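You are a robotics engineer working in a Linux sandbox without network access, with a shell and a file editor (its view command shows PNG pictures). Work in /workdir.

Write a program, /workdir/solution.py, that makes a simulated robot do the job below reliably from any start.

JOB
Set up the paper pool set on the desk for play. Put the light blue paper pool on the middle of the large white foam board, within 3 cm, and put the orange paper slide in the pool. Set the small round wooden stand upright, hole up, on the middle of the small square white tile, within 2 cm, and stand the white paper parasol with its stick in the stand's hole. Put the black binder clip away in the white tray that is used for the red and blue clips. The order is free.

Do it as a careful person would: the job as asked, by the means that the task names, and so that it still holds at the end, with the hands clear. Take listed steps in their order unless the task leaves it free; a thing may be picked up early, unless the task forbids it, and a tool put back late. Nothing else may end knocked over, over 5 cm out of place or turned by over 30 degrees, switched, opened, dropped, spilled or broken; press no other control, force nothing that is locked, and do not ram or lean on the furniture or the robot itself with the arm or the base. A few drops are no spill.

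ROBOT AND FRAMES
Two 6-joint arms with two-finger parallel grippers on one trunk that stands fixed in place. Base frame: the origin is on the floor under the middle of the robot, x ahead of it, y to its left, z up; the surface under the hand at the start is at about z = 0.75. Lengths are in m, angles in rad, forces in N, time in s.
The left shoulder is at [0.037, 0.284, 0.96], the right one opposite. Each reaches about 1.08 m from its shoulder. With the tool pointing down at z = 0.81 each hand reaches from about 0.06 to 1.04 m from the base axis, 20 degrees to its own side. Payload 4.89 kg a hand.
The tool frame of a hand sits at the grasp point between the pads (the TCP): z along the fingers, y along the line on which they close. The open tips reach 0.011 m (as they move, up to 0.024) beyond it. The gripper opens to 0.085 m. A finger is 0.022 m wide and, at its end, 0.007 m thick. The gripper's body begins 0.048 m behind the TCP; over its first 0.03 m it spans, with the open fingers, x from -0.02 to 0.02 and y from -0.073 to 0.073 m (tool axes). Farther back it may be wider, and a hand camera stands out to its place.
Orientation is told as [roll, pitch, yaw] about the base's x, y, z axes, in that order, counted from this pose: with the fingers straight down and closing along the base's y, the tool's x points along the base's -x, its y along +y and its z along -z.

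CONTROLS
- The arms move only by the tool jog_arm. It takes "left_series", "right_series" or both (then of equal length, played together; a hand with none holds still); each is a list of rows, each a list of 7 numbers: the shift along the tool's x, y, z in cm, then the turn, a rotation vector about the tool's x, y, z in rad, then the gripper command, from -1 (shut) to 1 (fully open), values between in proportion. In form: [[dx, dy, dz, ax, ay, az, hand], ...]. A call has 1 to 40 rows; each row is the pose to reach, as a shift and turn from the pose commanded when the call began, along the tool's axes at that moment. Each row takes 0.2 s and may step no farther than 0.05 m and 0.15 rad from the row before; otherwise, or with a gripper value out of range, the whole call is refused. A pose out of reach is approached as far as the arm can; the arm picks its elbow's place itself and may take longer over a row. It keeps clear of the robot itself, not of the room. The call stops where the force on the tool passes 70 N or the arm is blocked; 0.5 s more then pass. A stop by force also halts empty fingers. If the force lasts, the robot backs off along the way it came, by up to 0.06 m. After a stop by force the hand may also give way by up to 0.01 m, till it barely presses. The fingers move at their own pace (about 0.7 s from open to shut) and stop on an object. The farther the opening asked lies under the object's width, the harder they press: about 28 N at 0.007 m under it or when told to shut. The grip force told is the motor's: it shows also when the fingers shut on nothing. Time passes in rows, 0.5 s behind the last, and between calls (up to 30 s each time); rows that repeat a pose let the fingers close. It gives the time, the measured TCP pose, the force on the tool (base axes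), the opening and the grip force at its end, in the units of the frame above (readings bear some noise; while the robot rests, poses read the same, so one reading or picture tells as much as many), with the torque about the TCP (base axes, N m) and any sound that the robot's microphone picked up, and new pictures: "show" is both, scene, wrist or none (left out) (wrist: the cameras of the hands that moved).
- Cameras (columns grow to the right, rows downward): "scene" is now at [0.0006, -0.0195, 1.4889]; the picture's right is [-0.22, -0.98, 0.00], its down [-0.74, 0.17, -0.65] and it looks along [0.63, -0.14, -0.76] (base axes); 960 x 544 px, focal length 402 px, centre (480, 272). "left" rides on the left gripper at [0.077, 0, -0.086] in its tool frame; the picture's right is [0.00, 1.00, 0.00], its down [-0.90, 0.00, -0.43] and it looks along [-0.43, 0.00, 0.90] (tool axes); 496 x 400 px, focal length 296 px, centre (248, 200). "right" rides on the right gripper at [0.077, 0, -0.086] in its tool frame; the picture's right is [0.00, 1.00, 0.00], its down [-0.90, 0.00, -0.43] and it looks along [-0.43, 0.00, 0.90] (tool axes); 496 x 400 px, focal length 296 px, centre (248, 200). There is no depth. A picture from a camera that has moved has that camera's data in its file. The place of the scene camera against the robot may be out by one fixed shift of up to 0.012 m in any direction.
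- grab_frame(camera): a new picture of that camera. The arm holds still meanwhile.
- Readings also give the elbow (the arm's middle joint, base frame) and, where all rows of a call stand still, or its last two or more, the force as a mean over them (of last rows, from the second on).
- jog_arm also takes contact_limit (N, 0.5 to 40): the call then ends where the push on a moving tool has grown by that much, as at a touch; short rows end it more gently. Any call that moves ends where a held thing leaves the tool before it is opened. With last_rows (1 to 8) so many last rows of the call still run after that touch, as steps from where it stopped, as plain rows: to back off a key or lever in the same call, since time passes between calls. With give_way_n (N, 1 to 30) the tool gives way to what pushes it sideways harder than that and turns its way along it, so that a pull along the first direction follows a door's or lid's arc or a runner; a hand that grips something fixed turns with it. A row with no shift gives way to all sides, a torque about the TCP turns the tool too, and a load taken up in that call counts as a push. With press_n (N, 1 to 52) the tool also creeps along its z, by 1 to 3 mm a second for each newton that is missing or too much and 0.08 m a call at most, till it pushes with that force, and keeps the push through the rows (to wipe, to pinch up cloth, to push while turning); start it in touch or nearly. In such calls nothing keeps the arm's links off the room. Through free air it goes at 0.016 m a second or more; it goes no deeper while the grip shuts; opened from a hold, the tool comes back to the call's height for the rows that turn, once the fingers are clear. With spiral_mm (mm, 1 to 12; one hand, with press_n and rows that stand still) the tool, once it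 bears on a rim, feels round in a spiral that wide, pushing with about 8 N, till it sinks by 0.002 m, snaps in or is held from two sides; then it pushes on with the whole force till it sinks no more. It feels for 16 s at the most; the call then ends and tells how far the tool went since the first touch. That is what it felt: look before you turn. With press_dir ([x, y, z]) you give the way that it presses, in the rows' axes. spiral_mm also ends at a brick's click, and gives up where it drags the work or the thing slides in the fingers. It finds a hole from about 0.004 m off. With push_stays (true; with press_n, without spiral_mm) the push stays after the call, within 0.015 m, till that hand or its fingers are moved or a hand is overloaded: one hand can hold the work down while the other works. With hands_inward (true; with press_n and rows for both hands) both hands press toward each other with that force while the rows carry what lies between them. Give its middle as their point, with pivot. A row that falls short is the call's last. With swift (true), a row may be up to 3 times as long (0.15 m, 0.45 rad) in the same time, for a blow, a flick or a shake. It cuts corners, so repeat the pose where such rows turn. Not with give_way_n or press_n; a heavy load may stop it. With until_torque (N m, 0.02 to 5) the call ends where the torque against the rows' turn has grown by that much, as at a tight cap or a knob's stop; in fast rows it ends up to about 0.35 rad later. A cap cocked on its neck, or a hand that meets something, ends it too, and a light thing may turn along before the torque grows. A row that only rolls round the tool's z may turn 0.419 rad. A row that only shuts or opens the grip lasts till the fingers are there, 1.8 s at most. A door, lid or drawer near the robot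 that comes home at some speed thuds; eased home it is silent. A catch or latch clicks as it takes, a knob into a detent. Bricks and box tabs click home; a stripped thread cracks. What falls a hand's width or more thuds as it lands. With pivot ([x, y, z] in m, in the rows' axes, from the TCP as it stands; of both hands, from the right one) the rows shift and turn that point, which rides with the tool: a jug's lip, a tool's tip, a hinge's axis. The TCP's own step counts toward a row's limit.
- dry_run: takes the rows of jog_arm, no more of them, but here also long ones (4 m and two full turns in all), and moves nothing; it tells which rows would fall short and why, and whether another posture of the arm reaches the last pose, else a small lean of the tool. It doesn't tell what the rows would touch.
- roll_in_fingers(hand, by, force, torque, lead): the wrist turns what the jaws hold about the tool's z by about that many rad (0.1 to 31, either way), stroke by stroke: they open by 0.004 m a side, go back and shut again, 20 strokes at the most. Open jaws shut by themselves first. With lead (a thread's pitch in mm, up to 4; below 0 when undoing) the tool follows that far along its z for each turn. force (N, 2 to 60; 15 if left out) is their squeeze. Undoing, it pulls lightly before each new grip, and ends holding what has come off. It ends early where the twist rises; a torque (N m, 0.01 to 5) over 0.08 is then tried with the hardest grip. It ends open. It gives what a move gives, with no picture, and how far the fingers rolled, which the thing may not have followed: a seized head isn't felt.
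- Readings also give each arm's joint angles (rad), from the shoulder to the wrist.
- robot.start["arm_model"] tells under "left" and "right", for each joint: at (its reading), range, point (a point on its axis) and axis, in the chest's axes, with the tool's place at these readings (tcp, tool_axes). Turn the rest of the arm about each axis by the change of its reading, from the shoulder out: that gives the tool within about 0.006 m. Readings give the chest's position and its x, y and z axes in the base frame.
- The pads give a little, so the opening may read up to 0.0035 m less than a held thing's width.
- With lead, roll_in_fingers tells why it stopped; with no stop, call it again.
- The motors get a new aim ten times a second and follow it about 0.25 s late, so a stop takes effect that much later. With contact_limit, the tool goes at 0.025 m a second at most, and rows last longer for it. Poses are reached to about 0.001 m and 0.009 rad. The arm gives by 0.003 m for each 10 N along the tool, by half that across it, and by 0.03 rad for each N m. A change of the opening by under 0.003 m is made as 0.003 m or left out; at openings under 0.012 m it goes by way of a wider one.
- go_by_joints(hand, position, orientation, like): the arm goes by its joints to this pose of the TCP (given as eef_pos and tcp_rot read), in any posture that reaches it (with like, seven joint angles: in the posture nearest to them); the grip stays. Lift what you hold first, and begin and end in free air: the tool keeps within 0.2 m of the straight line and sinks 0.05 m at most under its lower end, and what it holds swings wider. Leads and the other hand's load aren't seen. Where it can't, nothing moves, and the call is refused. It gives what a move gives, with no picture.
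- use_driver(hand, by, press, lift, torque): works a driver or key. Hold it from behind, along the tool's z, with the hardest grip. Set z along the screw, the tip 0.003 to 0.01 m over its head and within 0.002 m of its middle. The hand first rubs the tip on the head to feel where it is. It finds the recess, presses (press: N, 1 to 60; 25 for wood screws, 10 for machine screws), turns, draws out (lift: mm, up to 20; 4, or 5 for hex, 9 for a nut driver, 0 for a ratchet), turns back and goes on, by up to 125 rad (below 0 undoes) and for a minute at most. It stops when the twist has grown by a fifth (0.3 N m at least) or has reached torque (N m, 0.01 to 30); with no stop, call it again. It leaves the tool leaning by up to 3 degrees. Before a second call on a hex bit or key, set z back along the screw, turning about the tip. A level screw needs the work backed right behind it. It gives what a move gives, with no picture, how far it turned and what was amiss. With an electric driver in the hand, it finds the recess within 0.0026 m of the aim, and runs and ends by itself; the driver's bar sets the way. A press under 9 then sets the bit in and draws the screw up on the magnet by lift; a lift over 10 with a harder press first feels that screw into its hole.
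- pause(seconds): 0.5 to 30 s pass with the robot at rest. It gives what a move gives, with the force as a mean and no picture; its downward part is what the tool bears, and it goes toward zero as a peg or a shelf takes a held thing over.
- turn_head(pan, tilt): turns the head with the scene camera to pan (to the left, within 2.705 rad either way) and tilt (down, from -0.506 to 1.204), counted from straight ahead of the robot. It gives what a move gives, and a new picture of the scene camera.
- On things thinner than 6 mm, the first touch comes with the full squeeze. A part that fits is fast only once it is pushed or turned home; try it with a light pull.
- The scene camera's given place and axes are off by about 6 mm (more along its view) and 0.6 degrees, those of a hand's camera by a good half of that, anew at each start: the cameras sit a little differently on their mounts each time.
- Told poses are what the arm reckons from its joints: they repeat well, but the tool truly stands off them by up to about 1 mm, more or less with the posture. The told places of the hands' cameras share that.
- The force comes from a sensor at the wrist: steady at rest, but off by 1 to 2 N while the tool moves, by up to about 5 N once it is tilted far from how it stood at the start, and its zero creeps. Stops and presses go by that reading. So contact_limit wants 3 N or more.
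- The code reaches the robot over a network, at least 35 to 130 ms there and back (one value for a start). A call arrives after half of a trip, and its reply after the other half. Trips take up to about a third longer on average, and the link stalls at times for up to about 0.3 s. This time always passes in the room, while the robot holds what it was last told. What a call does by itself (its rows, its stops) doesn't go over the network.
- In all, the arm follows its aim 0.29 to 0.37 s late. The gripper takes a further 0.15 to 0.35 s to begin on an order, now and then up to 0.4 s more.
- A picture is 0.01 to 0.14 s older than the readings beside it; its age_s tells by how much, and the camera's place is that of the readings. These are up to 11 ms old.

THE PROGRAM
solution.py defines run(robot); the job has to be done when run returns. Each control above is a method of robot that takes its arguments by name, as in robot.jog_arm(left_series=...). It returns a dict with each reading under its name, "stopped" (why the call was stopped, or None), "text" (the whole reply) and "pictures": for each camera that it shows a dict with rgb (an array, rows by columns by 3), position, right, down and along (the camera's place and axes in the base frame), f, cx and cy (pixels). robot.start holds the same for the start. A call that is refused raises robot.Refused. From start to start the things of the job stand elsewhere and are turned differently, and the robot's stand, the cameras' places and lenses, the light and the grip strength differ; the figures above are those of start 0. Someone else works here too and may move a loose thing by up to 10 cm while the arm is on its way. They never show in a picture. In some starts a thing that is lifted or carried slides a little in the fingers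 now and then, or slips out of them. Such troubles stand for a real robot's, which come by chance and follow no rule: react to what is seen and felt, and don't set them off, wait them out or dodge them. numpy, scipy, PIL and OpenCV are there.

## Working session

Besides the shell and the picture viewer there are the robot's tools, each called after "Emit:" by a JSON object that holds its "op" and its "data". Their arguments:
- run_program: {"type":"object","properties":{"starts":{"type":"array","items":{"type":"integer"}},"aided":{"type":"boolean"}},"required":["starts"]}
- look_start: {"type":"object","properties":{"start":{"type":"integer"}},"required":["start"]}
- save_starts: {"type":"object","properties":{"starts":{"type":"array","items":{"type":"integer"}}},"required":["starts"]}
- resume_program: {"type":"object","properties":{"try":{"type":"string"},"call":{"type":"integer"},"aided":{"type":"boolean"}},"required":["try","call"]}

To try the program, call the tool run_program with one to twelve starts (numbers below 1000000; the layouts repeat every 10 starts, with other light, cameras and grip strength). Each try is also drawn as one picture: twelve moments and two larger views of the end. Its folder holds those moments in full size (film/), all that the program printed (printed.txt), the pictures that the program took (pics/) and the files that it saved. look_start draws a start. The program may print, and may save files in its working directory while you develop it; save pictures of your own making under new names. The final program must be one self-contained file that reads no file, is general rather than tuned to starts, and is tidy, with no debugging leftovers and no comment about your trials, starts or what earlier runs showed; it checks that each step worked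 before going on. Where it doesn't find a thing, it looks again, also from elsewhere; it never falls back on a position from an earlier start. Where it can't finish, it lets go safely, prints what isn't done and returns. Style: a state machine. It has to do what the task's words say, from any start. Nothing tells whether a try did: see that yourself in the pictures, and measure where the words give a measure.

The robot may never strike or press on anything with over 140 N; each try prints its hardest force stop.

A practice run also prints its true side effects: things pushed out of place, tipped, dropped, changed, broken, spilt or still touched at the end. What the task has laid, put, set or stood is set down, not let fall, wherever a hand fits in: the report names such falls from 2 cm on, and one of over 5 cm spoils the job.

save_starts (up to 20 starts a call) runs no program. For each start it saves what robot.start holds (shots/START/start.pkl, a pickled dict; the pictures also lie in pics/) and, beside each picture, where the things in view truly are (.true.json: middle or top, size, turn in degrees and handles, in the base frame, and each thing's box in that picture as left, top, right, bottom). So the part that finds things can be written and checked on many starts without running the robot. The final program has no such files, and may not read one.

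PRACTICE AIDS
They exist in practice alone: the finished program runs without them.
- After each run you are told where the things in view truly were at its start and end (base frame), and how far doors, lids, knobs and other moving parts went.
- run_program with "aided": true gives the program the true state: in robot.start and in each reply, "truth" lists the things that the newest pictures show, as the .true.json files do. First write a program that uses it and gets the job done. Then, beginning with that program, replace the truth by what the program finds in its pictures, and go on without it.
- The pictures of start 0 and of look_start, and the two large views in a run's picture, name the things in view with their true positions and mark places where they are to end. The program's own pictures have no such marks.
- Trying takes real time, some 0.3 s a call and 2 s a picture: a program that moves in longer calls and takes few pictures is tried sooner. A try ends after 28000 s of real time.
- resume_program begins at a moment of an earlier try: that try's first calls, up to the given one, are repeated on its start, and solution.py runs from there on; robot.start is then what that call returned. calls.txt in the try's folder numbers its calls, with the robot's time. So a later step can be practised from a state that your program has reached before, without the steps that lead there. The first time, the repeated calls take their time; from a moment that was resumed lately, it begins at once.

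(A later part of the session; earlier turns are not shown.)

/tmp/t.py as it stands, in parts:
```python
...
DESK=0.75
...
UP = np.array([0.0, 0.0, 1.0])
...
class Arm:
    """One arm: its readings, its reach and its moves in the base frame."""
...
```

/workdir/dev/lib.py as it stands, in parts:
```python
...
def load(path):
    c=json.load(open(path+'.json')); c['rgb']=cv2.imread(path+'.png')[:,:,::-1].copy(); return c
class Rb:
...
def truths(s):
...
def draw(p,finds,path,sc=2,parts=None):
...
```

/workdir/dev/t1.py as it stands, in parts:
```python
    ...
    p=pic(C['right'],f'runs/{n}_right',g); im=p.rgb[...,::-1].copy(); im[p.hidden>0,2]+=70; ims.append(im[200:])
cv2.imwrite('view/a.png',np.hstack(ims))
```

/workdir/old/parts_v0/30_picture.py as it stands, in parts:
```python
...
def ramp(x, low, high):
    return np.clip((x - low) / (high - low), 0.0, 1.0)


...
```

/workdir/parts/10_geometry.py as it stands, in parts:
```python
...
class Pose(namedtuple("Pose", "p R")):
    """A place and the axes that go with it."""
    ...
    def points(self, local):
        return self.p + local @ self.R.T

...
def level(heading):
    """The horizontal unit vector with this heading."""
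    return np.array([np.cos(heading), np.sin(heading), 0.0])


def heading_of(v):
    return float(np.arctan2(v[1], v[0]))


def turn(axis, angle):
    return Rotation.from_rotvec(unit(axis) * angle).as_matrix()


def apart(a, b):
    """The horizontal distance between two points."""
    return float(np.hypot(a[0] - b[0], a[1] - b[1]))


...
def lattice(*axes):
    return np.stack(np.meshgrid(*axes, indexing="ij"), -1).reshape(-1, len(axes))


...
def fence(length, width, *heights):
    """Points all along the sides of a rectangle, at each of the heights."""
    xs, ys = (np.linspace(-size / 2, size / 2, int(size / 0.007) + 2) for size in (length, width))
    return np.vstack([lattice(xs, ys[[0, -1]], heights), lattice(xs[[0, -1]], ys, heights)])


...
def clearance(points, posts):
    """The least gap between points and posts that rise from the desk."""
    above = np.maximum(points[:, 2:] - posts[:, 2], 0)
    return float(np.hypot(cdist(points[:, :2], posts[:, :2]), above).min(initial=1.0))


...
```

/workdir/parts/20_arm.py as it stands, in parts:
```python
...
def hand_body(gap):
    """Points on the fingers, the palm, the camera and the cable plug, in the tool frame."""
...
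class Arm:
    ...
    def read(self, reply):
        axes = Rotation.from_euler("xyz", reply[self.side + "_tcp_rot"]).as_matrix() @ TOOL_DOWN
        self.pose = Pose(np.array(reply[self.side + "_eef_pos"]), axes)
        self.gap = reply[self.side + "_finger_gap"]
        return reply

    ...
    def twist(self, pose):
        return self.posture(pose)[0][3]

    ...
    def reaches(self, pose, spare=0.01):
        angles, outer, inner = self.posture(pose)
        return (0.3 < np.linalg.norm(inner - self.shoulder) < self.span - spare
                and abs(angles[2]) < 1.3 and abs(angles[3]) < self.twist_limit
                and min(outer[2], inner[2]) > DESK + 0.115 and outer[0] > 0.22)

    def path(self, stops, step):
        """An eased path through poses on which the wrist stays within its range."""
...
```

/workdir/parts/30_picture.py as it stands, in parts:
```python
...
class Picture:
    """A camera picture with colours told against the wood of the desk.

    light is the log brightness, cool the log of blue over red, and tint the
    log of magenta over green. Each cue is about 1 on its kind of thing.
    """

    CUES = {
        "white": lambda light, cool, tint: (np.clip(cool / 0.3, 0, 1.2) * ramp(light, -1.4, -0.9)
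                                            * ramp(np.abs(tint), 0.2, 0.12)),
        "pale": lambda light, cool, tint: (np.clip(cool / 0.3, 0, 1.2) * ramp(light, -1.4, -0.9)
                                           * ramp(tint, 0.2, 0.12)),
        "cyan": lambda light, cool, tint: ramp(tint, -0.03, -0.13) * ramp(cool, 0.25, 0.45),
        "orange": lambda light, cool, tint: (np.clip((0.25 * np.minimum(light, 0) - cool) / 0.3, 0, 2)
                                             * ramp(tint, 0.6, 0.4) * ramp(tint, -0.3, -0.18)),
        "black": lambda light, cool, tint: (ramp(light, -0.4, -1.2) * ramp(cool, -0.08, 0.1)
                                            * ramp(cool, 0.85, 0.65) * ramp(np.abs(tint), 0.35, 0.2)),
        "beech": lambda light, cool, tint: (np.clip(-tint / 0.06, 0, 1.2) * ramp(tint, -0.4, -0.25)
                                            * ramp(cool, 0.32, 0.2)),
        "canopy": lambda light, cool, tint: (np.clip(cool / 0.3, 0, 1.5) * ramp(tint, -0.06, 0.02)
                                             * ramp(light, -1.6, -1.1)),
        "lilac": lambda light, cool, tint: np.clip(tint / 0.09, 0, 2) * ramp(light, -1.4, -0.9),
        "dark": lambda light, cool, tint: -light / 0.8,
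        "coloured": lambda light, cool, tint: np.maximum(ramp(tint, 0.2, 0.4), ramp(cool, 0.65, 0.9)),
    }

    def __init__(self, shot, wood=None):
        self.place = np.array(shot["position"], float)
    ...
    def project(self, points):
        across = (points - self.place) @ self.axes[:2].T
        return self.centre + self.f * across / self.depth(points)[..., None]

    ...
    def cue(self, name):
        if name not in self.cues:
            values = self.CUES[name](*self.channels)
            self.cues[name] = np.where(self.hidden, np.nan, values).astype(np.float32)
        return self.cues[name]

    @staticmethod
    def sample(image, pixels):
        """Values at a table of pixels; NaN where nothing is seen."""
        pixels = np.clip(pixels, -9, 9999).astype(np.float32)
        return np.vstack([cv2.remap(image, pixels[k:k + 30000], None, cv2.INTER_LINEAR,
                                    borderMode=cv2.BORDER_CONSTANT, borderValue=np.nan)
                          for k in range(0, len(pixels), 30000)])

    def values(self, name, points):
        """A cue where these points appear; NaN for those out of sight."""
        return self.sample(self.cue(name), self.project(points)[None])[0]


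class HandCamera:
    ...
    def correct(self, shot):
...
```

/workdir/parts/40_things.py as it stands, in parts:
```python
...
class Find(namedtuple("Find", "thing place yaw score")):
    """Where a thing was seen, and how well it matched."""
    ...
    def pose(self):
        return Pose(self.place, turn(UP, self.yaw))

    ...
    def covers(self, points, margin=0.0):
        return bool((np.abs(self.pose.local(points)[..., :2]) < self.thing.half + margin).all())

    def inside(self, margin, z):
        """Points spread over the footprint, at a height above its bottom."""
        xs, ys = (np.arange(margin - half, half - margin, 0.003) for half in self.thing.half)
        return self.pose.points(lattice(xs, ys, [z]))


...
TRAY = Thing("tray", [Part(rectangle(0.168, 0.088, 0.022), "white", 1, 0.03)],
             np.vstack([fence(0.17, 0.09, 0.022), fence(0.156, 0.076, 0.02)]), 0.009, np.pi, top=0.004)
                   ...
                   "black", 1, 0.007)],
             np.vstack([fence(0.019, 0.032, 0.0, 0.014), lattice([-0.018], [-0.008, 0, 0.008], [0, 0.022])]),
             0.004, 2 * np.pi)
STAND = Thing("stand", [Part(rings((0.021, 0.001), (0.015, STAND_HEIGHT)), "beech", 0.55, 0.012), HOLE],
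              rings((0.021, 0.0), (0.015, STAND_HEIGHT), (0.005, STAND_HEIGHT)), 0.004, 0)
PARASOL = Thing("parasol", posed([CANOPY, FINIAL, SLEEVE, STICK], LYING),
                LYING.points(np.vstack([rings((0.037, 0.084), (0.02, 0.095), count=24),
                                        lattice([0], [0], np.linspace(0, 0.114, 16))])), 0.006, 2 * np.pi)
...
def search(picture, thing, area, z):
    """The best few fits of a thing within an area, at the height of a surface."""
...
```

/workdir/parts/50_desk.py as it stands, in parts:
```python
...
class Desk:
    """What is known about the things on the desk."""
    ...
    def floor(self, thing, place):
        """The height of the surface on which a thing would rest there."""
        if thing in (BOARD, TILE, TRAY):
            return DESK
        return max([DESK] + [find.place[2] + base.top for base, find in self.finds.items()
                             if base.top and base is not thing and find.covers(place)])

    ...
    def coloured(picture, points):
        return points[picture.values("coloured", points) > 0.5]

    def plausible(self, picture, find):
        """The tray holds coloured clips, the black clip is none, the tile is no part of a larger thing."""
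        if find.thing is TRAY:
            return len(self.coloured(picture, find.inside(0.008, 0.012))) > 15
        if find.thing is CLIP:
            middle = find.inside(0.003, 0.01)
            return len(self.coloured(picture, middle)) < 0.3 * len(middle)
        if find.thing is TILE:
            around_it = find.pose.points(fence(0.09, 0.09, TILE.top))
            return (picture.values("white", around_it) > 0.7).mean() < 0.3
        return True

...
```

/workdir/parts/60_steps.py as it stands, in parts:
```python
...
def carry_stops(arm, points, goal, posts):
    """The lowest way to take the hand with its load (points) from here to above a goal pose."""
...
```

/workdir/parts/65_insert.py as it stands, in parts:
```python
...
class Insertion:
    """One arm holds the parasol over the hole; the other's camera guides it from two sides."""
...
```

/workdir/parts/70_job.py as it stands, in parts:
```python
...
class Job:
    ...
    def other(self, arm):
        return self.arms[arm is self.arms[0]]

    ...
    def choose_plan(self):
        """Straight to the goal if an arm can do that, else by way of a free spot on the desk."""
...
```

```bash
        top = self.offset(pictures, [CANOPY, FINIAL], 0.022)
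        tilt = Rotation.from_rotvec(np.cross(believed.R[:, 2], top - foot) / 0.1).as_matrix()
        hand = self.holder.pose
        self.parasol = Pose(hand.local(believed.p + foot), hand.R.T @ tilt @ believed.R)
        return np.linalg.norm(foot[:2])

    def above_hole(self, height):
        """The tool pose that has the parasol upright with its foot at a height over the mouth."""
        hand = self.holder.pose
        lean = np.cross(hand.R @ self.parasol.R[:, 2], UP)
        axes = Rotation.from_rotvec(lean * (np.linalg.norm(lean) > 0.04)).as_matrix() @ hand.R
        return Pose(self.mouth + height * UP - axes @ self.parasol.p, axes)

    def align(self, height):
        for _ in range(4):
            goal = self.above_hole(height)
            if np.linalg.norm((self.holder.pose @ self.parasol).p - self.mouth - height * UP) < 0.0006:
                break
            self.holder.move(goal, step=0.01)

    def run(self):
        self.measure()
        for _ in range(5):
            self.align(0.005)
            if self.measure() > 0.003:
                continue
            self.align(0.002)
            left = self.holder.feel(self.holder.pose.shifted(-HOLE_DEPTH * UP), step=0.0025)
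            self.stand_shift(self.watcher.camera.take())
            if left < 0.008:
                return
            self.holder.move(self.holder.pose.shifted((HOLE_DEPTH - left + 0.004) * UP), step=0.008)
        raise Trouble("the stick did not go into the hole")


E
cat > dev/lib.py <<'E'
import sys, json, glob, os, pickle, time
for f in sorted(glob.glob('parts/[0-7]*.py')): exec(compile(open(f).read(),f,'exec'))
np.set_printoptions(precision=4,suppress=True,linewidth=200)
def load(path):
    c=json.load(open(path+'.json')); c['rgb']=cv2.imread(path+'.png')[:,:,::-1].copy(); return c
class Rb:
    Refused=KeyError
    def __init__(s,n): s.start=pickle.load(open(f'shots/{n}/start.pkl' if isinstance(n,int) else n,'rb'))
def pose_from_shot(arm,shot,gap):
    r,d,a=(np.array(shot[k]) for k in('right','down','along'))
    x=-0.902*d-0.431*a; z=-0.431*d+0.902*a
    R=np.column_stack([unit(x),unit(r),unit(z)]); arm.pose=Pose(np.array(shot['position'])-R@np.array([0.0765,0,-0.0857]),R); arm.gap=gap
def pic(arm,path,gap=0.085):
    s=load(path); pose_from_shot(arm,s,gap); p=arm.camera.correct(s); p.rgb=s['rgb']; return p
NAMES={'foam base board':BOARD,'drip tile':TILE,'clip tray':TRAY,'paper pool':POOL,'paper slide':SLIDE,'binder clip':CLIP,'wooden parasol stand':STAND,'paper parasol':PARASOL}
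def truths(s):
    T={}
    for k in (s,(s+10)%20):
      for c in('scene','left','right'):
        for t in json.load(open(f'shots/{k}/pics/000_{c}.true.json'))['things']:
            if 'centre' not in t: continue
            p=np.array(t['centre'])
            if t['name'] in NAMES and not(t['name']=='binder clip' and p[2]>.76):
                th=NAMES[t['name']]; yaw=np.radians(t.get('yaw',-23.4)); p[2]=DESK
                if th is PARASOL: yaw=0.467; p=p+0.028*level(yaw)
                if th is SLIDE: p=p-0.006*level(yaw)
                if th is CLIP: yaw+=np.pi
                T[th]=Find(th,p,yaw,1)
    return T
def draw(p,finds,path,sc=2,parts=None):
    im=cv2.resize(p.rgb[:,:,::-1].copy(),None,fx=sc,fy=sc,interpolation=cv2.INTER_CUBIC)
    for f in finds:
        if f is None: continue
        for part in f.thing.parts:
            px=(p.project(f.pose.points(part.corners))+0.5)*sc-0.5
            cv2.polylines(im,[cv2.convexHull((px*16).astype(np.int32))],True,(0,255,0),1,cv2.LINE_AA,4)
        cv2.putText(im,'%s %.2f'%(f.thing.name,f.score),tuple(int(v) for v in px.min(0)),0,0.5,(0,255,255),1)
    if path: cv2.imwrite(path,im)
    return im
E
cat > dev/ev1.py <<'E'
exec(open('dev/lib.py').read())
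res={}; tm={}
for s in range(20):
    rb=Rb(s); T=truths(s); D=Desk()
    for cam in('left','right'):
        p=Arm(rb,cam).camera.correct(rb.start['pictures'][cam])
        for sh in THINGS:
            n=sh.name
            t0=time.time(); F=[f for f in search(p,sh,DESK_AREA,DESK) if D.plausible(p,f)]; tm.setdefault(n,[]).append(time.time()-t0)
            vis=~np.isnan(p.values('dark',T[sh].pose.points(sh.parts[0].corners)))
            F.sort(key=lambda f:-f.score)
            good=[f for f in F if apart(f.place,T[sh].place)<.02]; bad=[f for f in F if apart(f.place,T[sh].place)>.045]
            r=res.setdefault(n,{'g':[],'b':[],'e':[],'y':[]})
            if vis.all():
                r['g'].append(round(good[0].score*100) if good else 0); r['e']+=[apart(good[0].place,T[sh].place)*1000] if good else []
                if good and sh.period: r['y'].append(round(np.degrees((good[0].yaw-T[sh].yaw+sh.period/2)%sh.period-sh.period/2)))
            if bad: r['b'].append((round(bad[0].score*100),s,*np.round(bad[0].place[:2],2).tolist()))
for n,r in res.items(): print(n,'t%.2f'%np.mean(tm[n]),'err',np.percentile(r['e'],[50,100]).round(1) if r['e'] else '','\n   good',sorted(r['g']),'\n   yaw',r['y'],'\n   bad',sorted(r['b'])[::-1][:4])
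E
time python dev/ev1.py
```

```text
Traceback (most recent call last):
  File "/workdir/dev/ev1.py", line 10, in <module>
    vis=~np.isnan(p.values('dark',T[sh].pose.points(sh.parts[0].corners)))
                                  ~^^^^
KeyError: <__main__.Thing object at 0x7f6888c54050>

real	0m12.528s
user	0m11.978s
sys	0m0.839s
```

```bash
cd /workdir; python - <<'E'
s=open('dev/lib.py').read()
s=s.replace("""            if 'centre' not in t: continue
            p=np.array(t['centre'])""","""            if 'centre' not in t and 'top' not in t: continue
            p=np.array(t.get('centre',t.get('top')))""")
open('dev/lib.py','w').write(s)
E
time python dev/ev1.py
```

```text
foam board t0.26 err [1.6 3.5] 
   good [75, 83, 84, 86, 87, 88, 89, 90, 90, 91, 92, 93] 
   yaw [0, 0, -1, 0, 0, 0, 0, 0, 0, 0, 0, 0] 
   bad [(72, 14, 1.03, -0.44), (68, 5, 1.03, -0.49), (66, 7, 1.03, -0.5), (64, 18, 0.98, -0.39)]
tray t0.27 err [1.1 4.7] 
   good [70, 81, 83, 87, 90, 90, 92] 
   yaw [0, 0, 0, 0, 0, 0, 0] 
   bad []
pool t0.04 err [3.  6.6] 
   good [90, 90, 91, 91, 91, 91, 91, 91, 91, 92, 92, 92, 92, 92, 92, 92] 
   yaw [1, 0, 1, 0, 0, 0, 1, 1, 1, 1, 1, 1, 1, 0, 0, 1] 
   bad []
tile t0.26 err [1.8 4. ] 
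   good [0, 0, 63, 69, 76, 78, 78, 80, 81, 82, 84, 85, 87, 87, 87, 88, 91, 92, 94, 95] 
   yaw [0, 0, 0, 0, 1, 0, 0, 0, 0, 0, 0, 0, 0, -1, 1, 0, 1, 1] 
   bad [(48, 12, 0.58, 0.06), (46, 5, 0.63, -0.04), (46, 2, 0.58, 0.06), (42, 16, 0.58, 0.01)]
slide t0.18 err [3.6 5.4] 
   good [91, 93, 93, 94, 94, 94, 95, 95, 96, 96, 98] 
   yaw [-1, 1, -1, 0, 0, 0, 1, 0, 0, 2, 0] 
   bad [(72, 11, 0.81, 0.5), (55, 1, 0.74, 0.49), (45, 5, 0.77, 0.49), (43, 17, 0.77, 0.49)]
black clip t0.14 err [2.2 9.7] 
   good [33, 35, 45, 45, 48, 48, 50, 51, 56, 59, 65, 68, 68, 70, 70, 71, 73, 77, 77, 79, 81, 83] 
   yaw [-3, 2, 1, 2, -179, 0, -178, 3, 1, 2, -178, -177, 4, -2, 1, -2, -180, -178, -6, 0, -178, 2] 
   bad [(71, 18, 0.9, -0.59), (71, 12, 0.9, -0.59), (65, 0, 0.9, -0.59), (58, 10, 0.9, -0.59)]
stand t0.09 err [1.8 8. ] 
   good [61, 63, 66, 72, 73, 74, 76, 76, 77, 80, 81, 83, 85, 87, 88, 89, 89, 89, 93, 93, 94] 
   yaw [] 
   bad [(25, 7, 0.73, -0.49), (24, 15, 0.83, -0.05), (24, 14, 0.44, -0.1), (23, 19, 0.73, -0.48)]
parasol t1.17 err [2.8 6.8] 
   good [0, 0, 53, 57, 59, 65, 69, 70, 72, 80] 
   yaw [-1, 0, 0, 0, 10, 0, 0, 0] 
   bad [(33, 7, 0.73, -0.09), (31, 18, 1.06, 0.45), (29, 17, 0.73, -0.15), (28, 13, 1.02, -0.18)]
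real	1m49.514s
user	1m47.671s
sys	0m4.997s
```

```bash
cd /workdir; cat > dev/ev2.py <<'E'
exec(open('dev/lib.py').read())
tiles=[]
def crop(p,fs,c,label):
    im=draw(p,fs,None,3); x,y=((p.project(c)+.5)*3).astype(int)
    im=cv2.copyMakeBorder(im,150,150,150,150,0)[max(y,0):max(y,0)+300,max(x,0):max(x,0)+300]
    im=cv2.resize(im,(300,300)); cv2.putText(im,label,(3,14),0,0.5,(255,255,255),1); tiles.append(im)
for s in range(20):
    rb=Rb(s); T=truths(s); D=Desk()
    for cam in('left','right'):
        p=Arm(rb,cam).camera.correct(rb.start['pictures'][cam]); p.rgb=rb.start['pictures'][cam]['rgb']
        for sh in (TILE,CLIP,PARASOL):
            vis=~np.isnan(p.values('dark',T[sh].pose.points(sh.parts[0].corners)))
            if not vis.all() and sh is not CLIP: continue
            F=search(p,sh,DESK_AREA,DESK)
            F.sort(key=lambda f:-f.score)
            good=[f for f in F if apart(f.place,T[sh].place)<.02]; bad=[f for f in F if apart(f.place,T[sh].place)>.045 and D.plausible(p,f)]
            if vis.all() and (not good or good[0].score<0.52 or not D.plausible(p,good[0])): crop(p,F,T[sh].place,f'{s} {cam} {sh.name} {[D.plausible(p,g) for g in good]}')
            if bad and bad[0].score>.55: crop(p,bad,bad[0].place,f'{s} {cam} BAD')
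while len(tiles)%5: tiles.append(tiles[0]*0)
cv2.imwrite('view/a.png',np.vstack([np.hstack(tiles[i:i+5]) for i in range(0,len(tiles),5)]))
E
python dev/ev2.py
```

```text
(no output)
```

View /workdir/view/a.png

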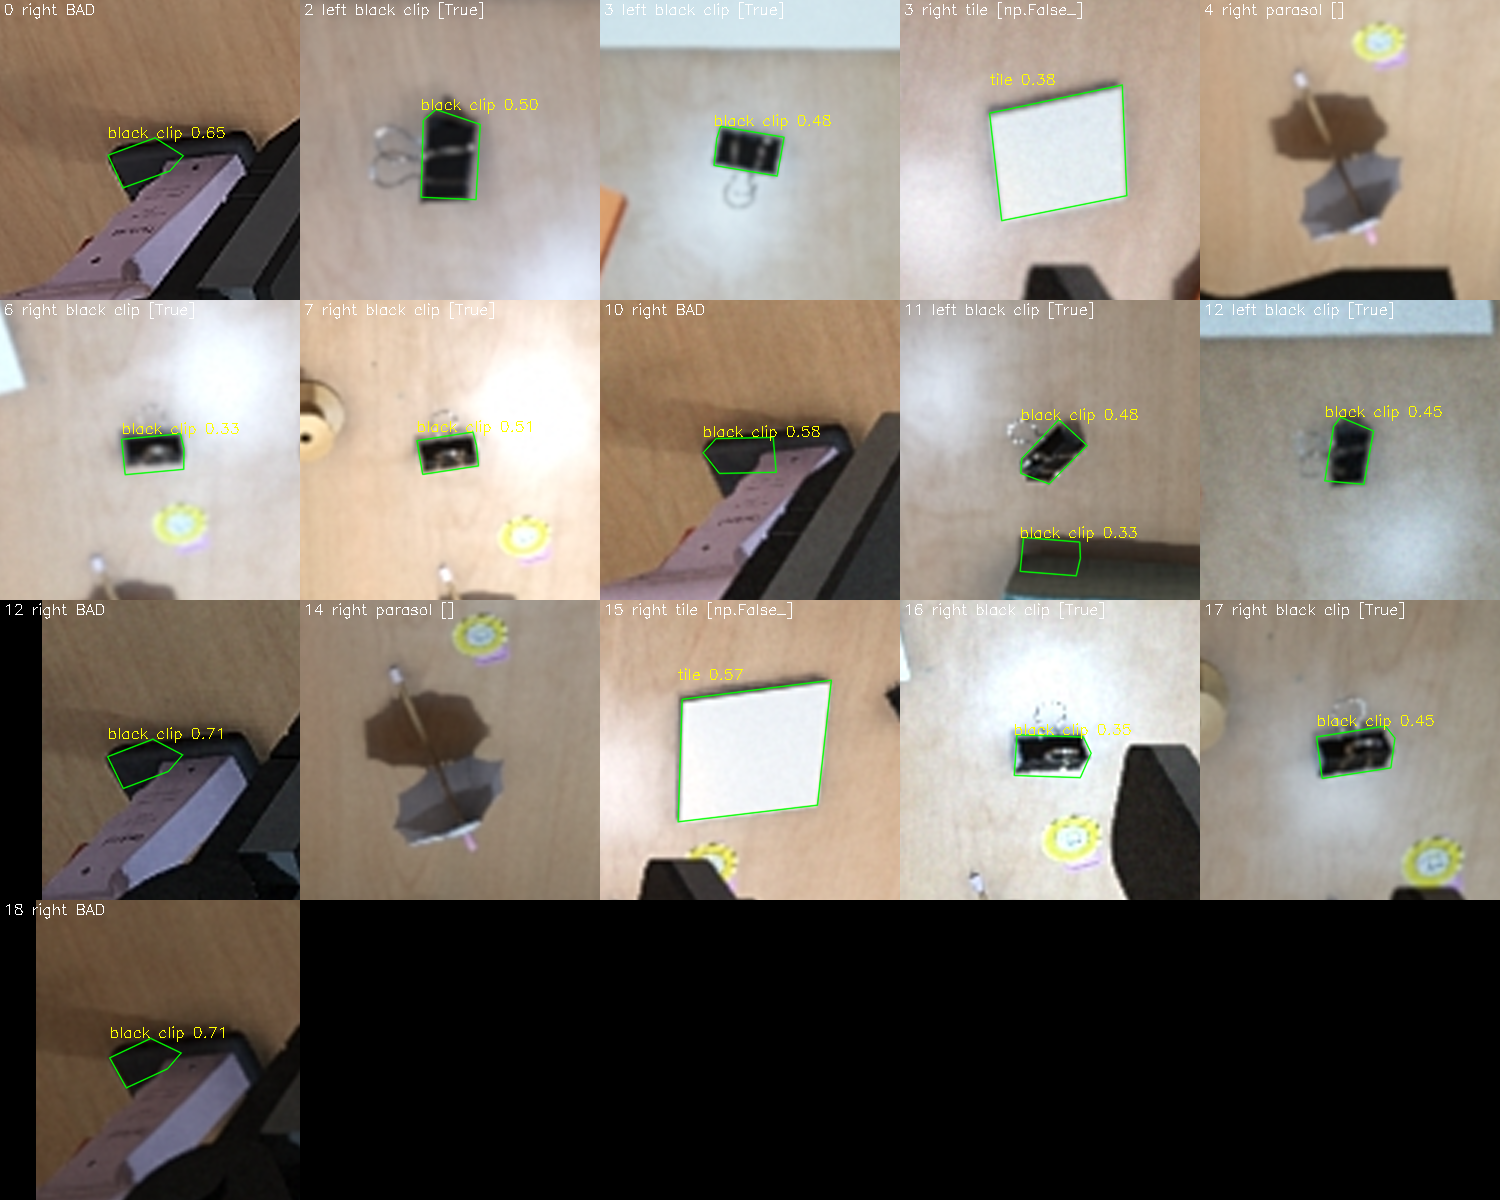

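```bash
cd /workdir; python - <<'E'
import re
def sub(f,a,b):
    s=open(f).read(); assert a in s,(f,a); open(f,'w').write(s.replace(a,b))
sub('parts/30_picture.py','''            values = self.CUES[name](*self.channels)
''','''            values = self.CUES[name](*self.channels)
            if name == "black":     # close over the bright wires that lie across a clip
                values = cv2.morphologyEx(values, cv2.MORPH_CLOSE, np.ones((7, 7), np.uint8))
''')
sub('parts/30_picture.py','(np.clip(cool / 0.3, 0, 1.5) * ramp(tint, -0.06, 0.02)','(np.clip(cool / 0.22, 0, 2) * ramp(tint, -0.06, 0.02)')
sub('parts/30_picture.py','''(np.clip(cool / 0.3, 0, 1.2) * ramp(light, -1.4, -0.9)
                                            * ramp(np.abs''','''(np.clip(cool / 0.22, 0, 2) * ramp(light, -1.4, -0.9)
                                            * ramp(np.abs''')
sub('parts/50_desk.py','''            return len(self.coloured(picture, middle)) < 0.3 * len(middle)
''','''            beside = picture.values("black", find.pose.points(fence(0.042, 0.054, 0.007)))
            return (len(self.coloured(picture, middle)) < 0.3 * len(middle)
                    and (find.place[2] > DESK or (beside > 0.6).mean() < 0.15))
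''')
sub('parts/50_desk.py','''            around_it = find.pose.points(fence(0.09, 0.09, TILE.top))
            return (picture.values("white", around_it) > 0.7).mean() < 0.3
''','''            return not any(self.finds[base].covers(find.place) for base in (BOARD, TRAY) if base in self.finds)
''')
E
sed -i 's/D=Desk()$/D=Desk(); D.finds={k:T[k] for k in (BOARD,TRAY)}/' dev/ev1.py; time python dev/ev1.py
```

```text
foam board t0.24 err [1.6 3.5] 
   good [75, 83, 84, 86, 87, 88, 89, 90, 90, 91, 92, 93] 
   yaw [0, 0, -1, 0, 0, 0, 0, 0, 0, 0, 0, 0] 
   bad [(72, 14, 1.03, -0.44), (68, 5, 1.03, -0.49), (66, 7, 1.03, -0.5), (64, 18, 0.98, -0.39)]
tray t0.25 err [1. 5.] 
   good [84, 91, 93, 96, 97, 97, 98] 
   yaw [0, 0, 0, 0, 0, 0, 0] 
   bad [(24, 16, 0.88, 0.24)]
pool t0.03 err [3.  6.6] 
   good [90, 90, 91, 91, 91, 91, 91, 91, 91, 92, 92, 92, 92, 92, 92, 92] 
   yaw [1, 0, 1, 0, 0, 0, 1, 1, 1, 1, 1, 1, 1, 0, 0, 1] 
   bad []
tile t0.25 err [2.  3.7] 
   good [46, 75, 80, 89, 90, 91, 95, 96, 96, 97, 97, 98, 98, 98, 98, 98, 99, 99, 99, 100] 
   yaw [0, 0, 0, -1, 0, 1, 0, 0, 0, 0, 0, 0, 0, 0, -1, 0, 0, 0, 1, 1] 
   bad [(51, 14, 0.98, -0.16), (49, 16, 0.92, -0.16), (44, 6, 0.92, -0.16), (44, 5, 0.97, -0.21)]
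slide t0.17 err [3.6 5.4] 
   good [91, 93, 93, 94, 94, 94, 95, 95, 96, 96, 98] 
   yaw [-1, 1, -1, 0, 0, 0, 1, 0, 0, 2, 0] 
   bad [(72, 11, 0.81, 0.5), (55, 1, 0.74, 0.49), (45, 5, 0.77, 0.49), (43, 17, 0.77, 0.49)]
black clip t0.13 err [ 2.4 10.2] 
   good [33, 47, 49, 52, 53, 54, 55, 56, 59, 63, 68, 70, 71, 71, 72, 73, 79, 79, 81, 83, 84, 89] 
   yaw [-3, 2, 1, 2, -180, -1, -180, 3, 1, 0, -178, -2, 1, -2, 11, 180, -180, -178, 2, 1, -178, 2] 
   bad [(72, 18, 0.9, -0.59), (71, 12, 0.9, -0.59), (66, 0, 0.9, -0.59), (58, 10, 0.9, -0.59)]
stand t0.09 err [1.8 8. ] 
   good [61, 63, 66, 72, 73, 74, 76, 76, 77, 80, 81, 83, 85, 87, 88, 89, 89, 89, 93, 93, 94] 
   yaw [] 
   bad [(25, 7, 0.73, -0.49), (24, 15, 0.83, -0.05), (24, 14, 0.44, -0.1), (23, 19, 0.73, -0.48)]
parasol t1.08 err [ 3.1 12.4] 
   good [23, 64, 64, 69, 69, 73, 75, 75, 78, 83] 
   yaw [0, 0, 0, 0, 0, 0, 0, 24, 0, 0] 
   bad [(38, 7, 0.73, -0.09), (33, 18, 1.06, 0.45), (32, 17, 0.73, -0.15), (32, 15, 0.75, -0.22)]
real	1m42.815s
user	1m41.024s
sys	0m4.969s
```

```bash
cd /workdir; cat > dev/ev3.py <<'E'
exec(open('dev/lib.py').read())
for s in range(20):
    rb=Rb(s); T=truths(s)
    for cam in('left','right'):
        p=Arm(rb,cam).camera.correct(rb.start['pictures'][cam])
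        for f in search(p,CLIP,DESK_AREA,DESK):
            if f.score<.4: continue
            ring=f.pose.points(fence(0.04,0.052,0.007))
            b=p.values('black',ring); t=p.sample(p.channels[2],p.project(ring)[None])[0]; l=p.sample(p.channels[0],p.project(ring)[None])[0]
            ok=~np.isnan(b)
            print(s,cam,'GOOD' if apart(f.place,T[CLIP].place)<.02 else 'bad ',f.place[:2].round(2),'%.2f'%f.score,'black %.2f tint %.2f hid %.2f dark %.2f'%((b[ok]>.6).mean(),(np.abs(t[ok])>.1).mean(),1-ok.mean(),(l[ok]<-.8).mean()),'col %.2f'%(len(Desk.coloured(p,f.inside(0.003,0.01)))/len(f.inside(0.003,0.01))))
E
python dev/ev3.py
```

```text
0 left GOOD [0.66 0.05] 0.72 black 0.00 tint 0.00 hid 0.00 dark 0.00 col 0.00
0 right GOOD [0.66 0.04] 0.84 black 0.00 tint 0.00 hid 0.00 dark 0.00 col 0.00
0 right bad  [ 0.9  -0.59] 0.66 black 0.00 tint 0.00 hid 0.47 dark 0.00 col 0.00
1 left GOOD [0.75 0.11] 0.63 black 0.00 tint 0.00 hid 0.00 dark 0.00 col 0.00
1 left bad  [1.06 0.36] 0.49 black 0.05 tint 0.25 hid 0.38 dark 0.30 col 0.31
2 left GOOD [0.68 0.19] 0.59 black 0.00 tint 0.00 hid 0.00 dark 0.00 col 0.00
2 right bad  [0.86 0.17] 0.50 black 0.00 tint 0.00 hid 0.38 dark 0.00 col 0.00
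3 left GOOD [0.67 0.12] 0.52 black 0.00 tint 0.00 hid 0.00 dark 0.00 col 0.00
3 left bad  [1.05 0.41] 0.55 black 0.09 tint 0.55 hid 0.31 dark 0.36 col 0.31
4 right bad  [ 1.06 -0.38] 0.47 black 0.41 tint 0.00 hid 0.00 dark 0.41 col 0.00
4 right bad  [ 1.06 -0.1 ] 0.48 black 0.41 tint 0.00 hid 0.00 dark 0.41 col 0.00
5 left GOOD [ 0.73 -0.11] 0.68 black 0.00 tint 0.00 hid 0.00 dark 0.00 col 0.00
5 right GOOD [ 0.74 -0.12] 0.89 black 0.00 tint 0.00 hid 0.00 dark 0.00 col 0.00
6 left bad  [1.05 0.4 ] 0.43 black 0.12 tint 0.50 hid 0.00 dark 0.56 col 0.04
7 right GOOD [ 0.78 -0.25] 0.55 black 0.00 tint 0.00 hid 0.00 dark 0.00 col 0.00
8 left GOOD [ 0.74 -0.2 ] 0.70 black 0.00 tint 0.00 hid 0.00 dark 0.00 col 0.00
8 right GOOD [ 0.75 -0.21] 0.73 black 0.00 tint 0.00 hid 0.00 dark 0.00 col 0.00
8 right bad  [ 0.9  -0.59] 0.46 black 0.18 tint 0.18 hid 0.47 dark 0.59 col 0.00
9 left GOOD [ 0.7  -0.15] 0.71 black 0.00 tint 0.00 hid 0.00 dark 0.00 col 0.00
9 right GOOD [ 0.7  -0.16] 0.79 black 0.00 tint 0.00 hid 0.00 dark 0.00 col 0.00
10 left GOOD [0.66 0.04] 0.56 black 0.00 tint 0.00 hid 0.00 dark 0.00 col 0.00
10 right bad  [ 0.9  -0.59] 0.58 black 0.11 tint 0.16 hid 0.41 dark 0.32 col 0.00
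10 right bad  [ 0.9  -0.55] 0.47 black 0.13 tint 0.20 hid 0.53 dark 0.20 col 0.31
11 left GOOD [0.75 0.11] 0.49 black 0.00 tint 0.00 hid 0.00 dark 0.00 col 0.00
12 left GOOD [0.68 0.19] 0.54 black 0.00 tint 0.00 hid 0.00 dark 0.00 col 0.00
12 right bad  [ 0.9  -0.59] 0.71 black 0.10 tint 0.10 hid 0.38 dark 0.15 col 0.00
12 right bad  [0.86 0.17] 0.47 black 0.00 tint 0.00 hid 0.38 dark 0.00 col 0.00
13 left GOOD [0.67 0.12] 0.79 black 0.00 tint 0.00 hid 0.00 dark 0.00 col 0.00
14 left GOOD [0.88 0.05] 0.70 black 0.00 tint 0.00 hid 0.41 dark 0.00 col 0.00
15 left GOOD [ 0.74 -0.12] 0.67 black 0.00 tint 0.00 hid 0.41 dark 0.00 col 0.00
15 right GOOD [ 0.74 -0.12] 0.81 black 0.00 tint 0.00 hid 0.00 dark 0.00 col 0.00
16 left bad  [1.06 0.38] 0.47 black 0.11 tint 0.46 hid 0.12 dark 0.46 col 0.27
16 right GOOD [ 0.74 -0.17] 0.47 black 0.00 tint 0.00 hid 0.00 dark 0.00 col 0.00
17 right GOOD [ 0.78 -0.25] 0.53 black 0.00 tint 0.00 hid 0.00 dark 0.00 col 0.00
18 left bad  [1.05 0.45] 0.44 black 0.12 tint 0.47 hid 0.00 dark 0.56 col 0.07
18 right GOOD [ 0.75 -0.21] 0.83 black 0.00 tint 0.00 hid 0.00 dark 0.00 col 0.00
18 right bad  [ 0.9  -0.59] 0.72 black 0.00 tint 0.15 hid 0.38 dark 0.10 col 0.00
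19 right GOOD [ 0.7  -0.16] 0.71 black 0.00 tint 0.00 hid 0.12 dark 0.00 col 0.00
```

```bash
cd /workdir; python - <<'E'
def sub(f,a,b):
    s=open(f).read(); assert a in s,(f,a); open(f,'w').write(s.replace(a,b))
sub('parts/50_desk.py','(beside > 0.6).mean() < 0.15))','(beside < 0.6).mean() > 0.85))')
sub('parts/40_things.py','lattice([-0.018], [-0.008, 0, 0.008], [0, 0.022])','lattice([-0.024, -0.017], [-0.007, 0, 0.007], [0, 0.022])')
E
cat > dev/plan.py <<'E'
exec(open('dev/lib.py').read())
rng=np.random.default_rng(int(sys.argv[1]) if len(sys.argv)>1 else 0); jit=float(sys.argv[2]) if len(sys.argv)>2 else 0
for s in range(10):
    rb=Rb(s); J=Job(rb); T=truths(s); J.desk.finds=dict(T); J.arm=J.arms[0]
    tr=T[TRAY].pose
    J.desk.fixtures[TRAY]=np.vstack([(tr@Pose(np.array([x,0,0.004]),turn(UP,np.radians(a)))).points(fence(0.019,0.032,0.02)) for x,a in((-0.055,14),(0.025,-21))])
    print('layout',s)
    for step in STEPS:
        J.step=step; t0=time.time()
        if jit:
            f=J.desk.finds[step.thing]
            for _ in range(99):
                g=f._replace(place=f.place+jit*level(rng.uniform(0,7)),yaw=f.yaw+(rng.uniform(0,7) if len(sys.argv)>3 else 0))
                if clearance(g.body*[1,1,0],J.desk.posts(without=step.thing))>0.012 and J.desk.floor(g.thing,g.place)==DESK: break
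            J.desk.finds[step.thing]=g
        for again in range(3):
            try: pl=J.choose_plan()
            except Trouble as e: print('   FAIL',e,J.desk.finds[step.thing][1:3]); break
            a=pl.arm; J.arm=a; J.plan=pl
            pick=J.desk.finds[step.thing].pose@pl.grip; put=pl.goal@pl.grip; a.pose=pick
            posts=J.desk.posts(without=step.thing); hand=hand_body(step.opening); t1=time.time()
            st=carry_stops(a,np.vstack([hand_body(0.002),J.load()]),put,posts)
            bad=sum(not a.reaches(p,0) for p in a.path(st,0.02))
            extra=''
            if step.thing is PARASOL and not J.relay:
                a.pose=st[-1]
                try: I=Insertion(a,J.other(a),pl.grip,J.desk.finds[STAND].place); extra='H %.0f views %s'%(np.degrees(heading_of(put.R[:,2])),np.degrees(I.headings).round())
                except Trouble as e: extra=str(e)
            print('  %-10s %-5s cost %.2f lean %2.0f twist %5.2f>%5.2f clr %3.0f %3.0f lift %.3f bend %.2f bad %d t %.1f %.1f %s'%(step.thing.name,a.side,pl.cost,np.degrees(np.arccos(-pick.R[2,2])),a.twist(pick),a.twist(put),1000*clearance(pick.points(hand),posts),1000*clearance(put.points(hand),posts),st[0].p[2]-pick.p[2],apart(st[1].p,(st[0].p+st[2].p)/2),bad,t1-t0,time.time()-t1,'RELAY' if J.relay else ''),extra)
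            J.desk.finds[step.thing]=Find(step.thing,pl.goal.p,heading_of(pl.goal.R[:,0]),1)
            if not J.relay: break
E
time python dev/plan.py
```

```text
layout 0
  pool       left  cost 0.80 lean  3 twist -0.89>-1.25 clr  80  15 lift 0.020 bend 0.07 bad 0 t 0.0 0.1  
  slide      left  cost 4.32 lean 30 twist -0.34>-1.51 clr  71   3 lift 0.049 bend 0.00 bad 0 t 0.1 0.2  
  black clip left  cost 2.77 lean  0 twist -0.59>-1.79 clr  16   8 lift 0.030 bend 0.00 bad 0 t 0.4 0.1  
  stand      right cost 1.15 lean  0 twist  0.07>-0.03 clr  88  14 lift 0.020 bend 0.01 bad 0 t 0.2 0.1  
  parasol    right cost 1.96 lean  4 twist -2.86>-1.59 clr  93  26 lift 0.022 bend 0.00 bad 0 t 0.1 0.2  H 70 views [-96. -16.]
layout 1
  pool       left  cost 1.40 lean  3 twist -0.03>-1.18 clr 149  15 lift 0.032 bend 0.00 bad 0 t 0.0 0.1  
  slide      left  cost 4.44 lean 30 twist -0.19>-1.37 clr  61   3 lift 0.049 bend 0.00 bad 0 t 0.1 0.1  
  black clip left  cost 2.98 lean  0 twist  1.12> 2.58 clr  97   8 lift 0.030 bend 0.01 bad 0 t 0.2 0.1  
  stand      right cost 1.10 lean  0 twist  0.14> 0.21 clr  72  14 lift 0.020 bend 0.00 bad 0 t 0.1 0.0  
  parasol    right cost 1.70 lean  4 twist -2.73>-1.92 clr 113  26 lift 0.020 bend 0.00 bad 0 t 0.1 0.1  H 70 views [-96. -16.]
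layout 2
  pool       left  cost 1.18 lean  3 twist  0.53> 1.89 clr 153  15 lift 0.032 bend 0.00 bad 0 t 0.0 0.2  
  slide      left  cost 4.32 lean 30 twist -0.34>-1.51 clr  53   3 lift 0.049 bend 0.00 bad 0 t 0.1 0.1  
  black clip left  cost 2.85 lean  0 twist  1.48> 0.80 clr  31   8 lift 0.029 bend 0.01 bad 0 t 0.2 0.1  
  stand      left  cost 0.89 lean  0 twist -0.03>-0.05 clr  93  14 lift 0.020 bend 0.00 bad 0 t 0.1 0.1  
  parasol    right cost 2.42 lean  4 twist -2.86>-0.79 clr 234  26 lift 0.020 bend 0.00 bad 0 t 0.1 0.2  H 100 views [-94. -14.]
layout 3
  pool       left  cost 1.35 lean  3 twist -0.03>-1.15 clr 125  15 lift 0.030 bend 0.00 bad 0 t 0.0 0.1  
  slide      left  cost 4.37 lean 30 twist -0.26>-1.44 clr  52   3 lift 0.049 bend 0.00 bad 0 t 0.1 0.1  
  black clip right cost 2.76 lean nan twist -0.77>-1.31 clr  40   8 lift 0.030 bend 0.00 bad 0 t 0.2 0.1  
  stand      right cost 0.71 lean  0 twist -0.01> 0.11 clr  93  14 lift 0.020 bend 0.01 bad 0 t 0.1 0.1  
  parasol    right cost 1.82 lean  4 twist -2.80>-1.80 clr 110  26 lift 0.020 bend 0.00 bad 0 t 0.1 0.2  H 80 views [-86.  -6.]
layout 4
  pool       left  cost 0.93 lean  3 twist -0.20>-1.19 clr  57  15 lift 0.020 bend 0.07 bad 0 t 0.0 0.1  
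  slide      left  cost 4.53 lean 30 twist  0.11>-1.17 clr  23   3 lift 0.048 bend 0.00 bad 0 t 0.1 0.2  
  black clip left  cost 3.12 lean  0 twist  0.85> 0.44 clr 103   8 lift 0.034 bend 0.00 bad 0 t 0.2 0.1  
  stand      left  cost 1.02 lean  0 twist  0.16> 0.27 clr  67  14 lift 0.020 bend 0.00 bad 0 t 0.1 0.1  
  parasol    right cost 2.43 lean  4 twist -2.79>-1.24 clr 242  26 lift 0.020 bend 0.00 bad 0 t 0.1 0.2  H 90 views [-90.  -9.]
layout 5
  pool       left  cost 1.17 lean  3 twist -1.53>-1.11 clr 128  15 lift 0.020 bend 0.07 bad 0 t 0.0 0.1  
  slide      left  cost 4.62 lean 30 twist -0.21>-1.39 clr  76   3 lift 0.049 bend 0.00 bad 0 t 0.1 0.1  
  black clip right cost 2.86 lean  0 twist  0.46>-1.70 clr  17   8 lift 0.030 bend 0.00 bad 0 t 0.3 0.1  
  stand      right cost 0.84 lean  0 twist -0.17>-0.52 clr  76  14 lift 0.020 bend 0.00 bad 0 t 0.1 0.0  
  parasol    right cost 1.92 lean  4 twist -2.73>-1.94 clr  65  26 lift 0.024 bend 0.00 bad 0 t 0.0 0.1  H 70 views [-92. -12.]
layout 6
  pool       left  cost 1.15 lean  3 twist -0.59>-1.15 clr 122  15 lift 0.020 bend 0.07 bad 0 t 0.0 0.1  
  slide      left  cost 4.37 lean 30 twist -0.26>-1.44 clr  63   3 lift 0.049 bend 0.00 bad 0 t 0.1 0.1  
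  black clip right cost 2.71 lean  0 twist -0.10> 0.04 clr  42   8 lift 0.030 bend 0.00 bad 0 t 0.2 0.1  
  stand      right cost 0.79 lean  0 twist  0.13>-0.01 clr  95  14 lift 0.020 bend 0.00 bad 0 t 0.1 0.1  
  parasol    right cost 1.77 lean  4 twist -2.80>-1.86 clr 149  26 lift 0.020 bend 0.00 bad 0 t 0.1 0.2  H 60 views [-106.  -26.]
layout 7
  pool       left  cost 1.03 lean  3 twist  1.09> 2.03 clr 101  15 lift 0.020 bend 0.07 bad 0 t 0.0 0.1  
  slide      left  cost 4.62 lean 30 twist -0.20>-1.39 clr  60   3 lift 0.049 bend 0.00 bad 0 t 0.1 0.1  
  black clip right cost 2.55 lean  0 twist  0.13> 1.11 clr  31   8 lift 0.030 bend 0.00 bad 0 t 0.2 0.1  
  stand      right cost 0.77 lean nan twist  0.01> 0.16 clr  88  14 lift 0.020 bend 0.01 bad 0 t 0.1 0.0  
  parasol    right cost 1.97 lean  4 twist -2.73>-1.74 clr 107  26 lift 0.020 bend 0.00 bad 0 t 0.0 0.1  H 80 views [-84.  -4.]
layout 8
  pool       left  cost 0.86 lean  3 twist -1.52>-1.25 clr  98  15 lift 0.020 bend 0.07 bad 0 t 0.0 0.1  
  slide      left  cost 4.32 lean 30 twist -0.34>-1.51 clr  91   3 lift 0.049 bend 0.00 bad 0 t 0.1 0.1  
  black clip right cost 2.75 lean  0 twist -0.37> 1.47 clr  60   8 lift 0.034 bend 0.00 bad 0 t 0.2 0.1  
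  stand      right cost 0.65 lean  0 twist -0.17>-0.06 clr  29  14 lift 0.020 bend 0.01 bad 0 t 0.1 0.0  
  parasol    right cost 1.93 lean  4 twist -2.86>-1.30 clr 216  26 lift 0.020 bend 0.00 bad 0 t 0.1 0.2  H 70 views [-92. -12.]
layout 9
  pool       left  cost 0.98 lean  3 twist -0.46>-1.11 clr  87  15 lift 0.020 bend 0.07 bad 0 t 0.0 0.1  
  slide      left  cost 4.62 lean 30 twist -0.21>-1.39 clr  91   3 lift 0.049 bend 0.00 bad 0 t 0.1 0.1  
  black clip right cost 2.82 lean nan twist -0.47> 1.70 clr  19   8 lift 0.030 bend 0.00 bad 0 t 0.2 0.1  
  stand      right cost 0.68 lean  0 twist -0.11>-0.09 clr  71  14 lift 0.020 bend 0.00 bad 0 t 0.1 0.0  
  parasol    right cost 1.93 lean  4 twist -2.73>-1.57 clr 179  26 lift 0.020 bend 0.00 bad 0 t 0.1 0.1  H 70 views [-94. -13.]/workdir/dev/plan.py:29: RuntimeWarning: invalid value encountered in arccos
  print('  %-10s %-5s cost %.2f lean %2.0f twist %5.2f>%5.2f clr %3.0f %3.0f lift %.3f bend %.2f bad %d t %.1f %.1f %s'%(step.thing.name,a.side,pl.cost,np.degrees(np.arccos(-pick.R[2,2])),a.twist(pick),a.twist(put),1000*clearance(pick.points(hand),posts),1000*clearance(put.points(hand),posts),st[0].p[2]-pick.p[2],apart(st[1].p,(st[0].p+st[2].p)/2),bad,t1-t0,time.time()-t1,'RELAY' if J.relay else ''),extra)

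real	0m16.640s
user	0m15.979s
sys	0m1.055s
```

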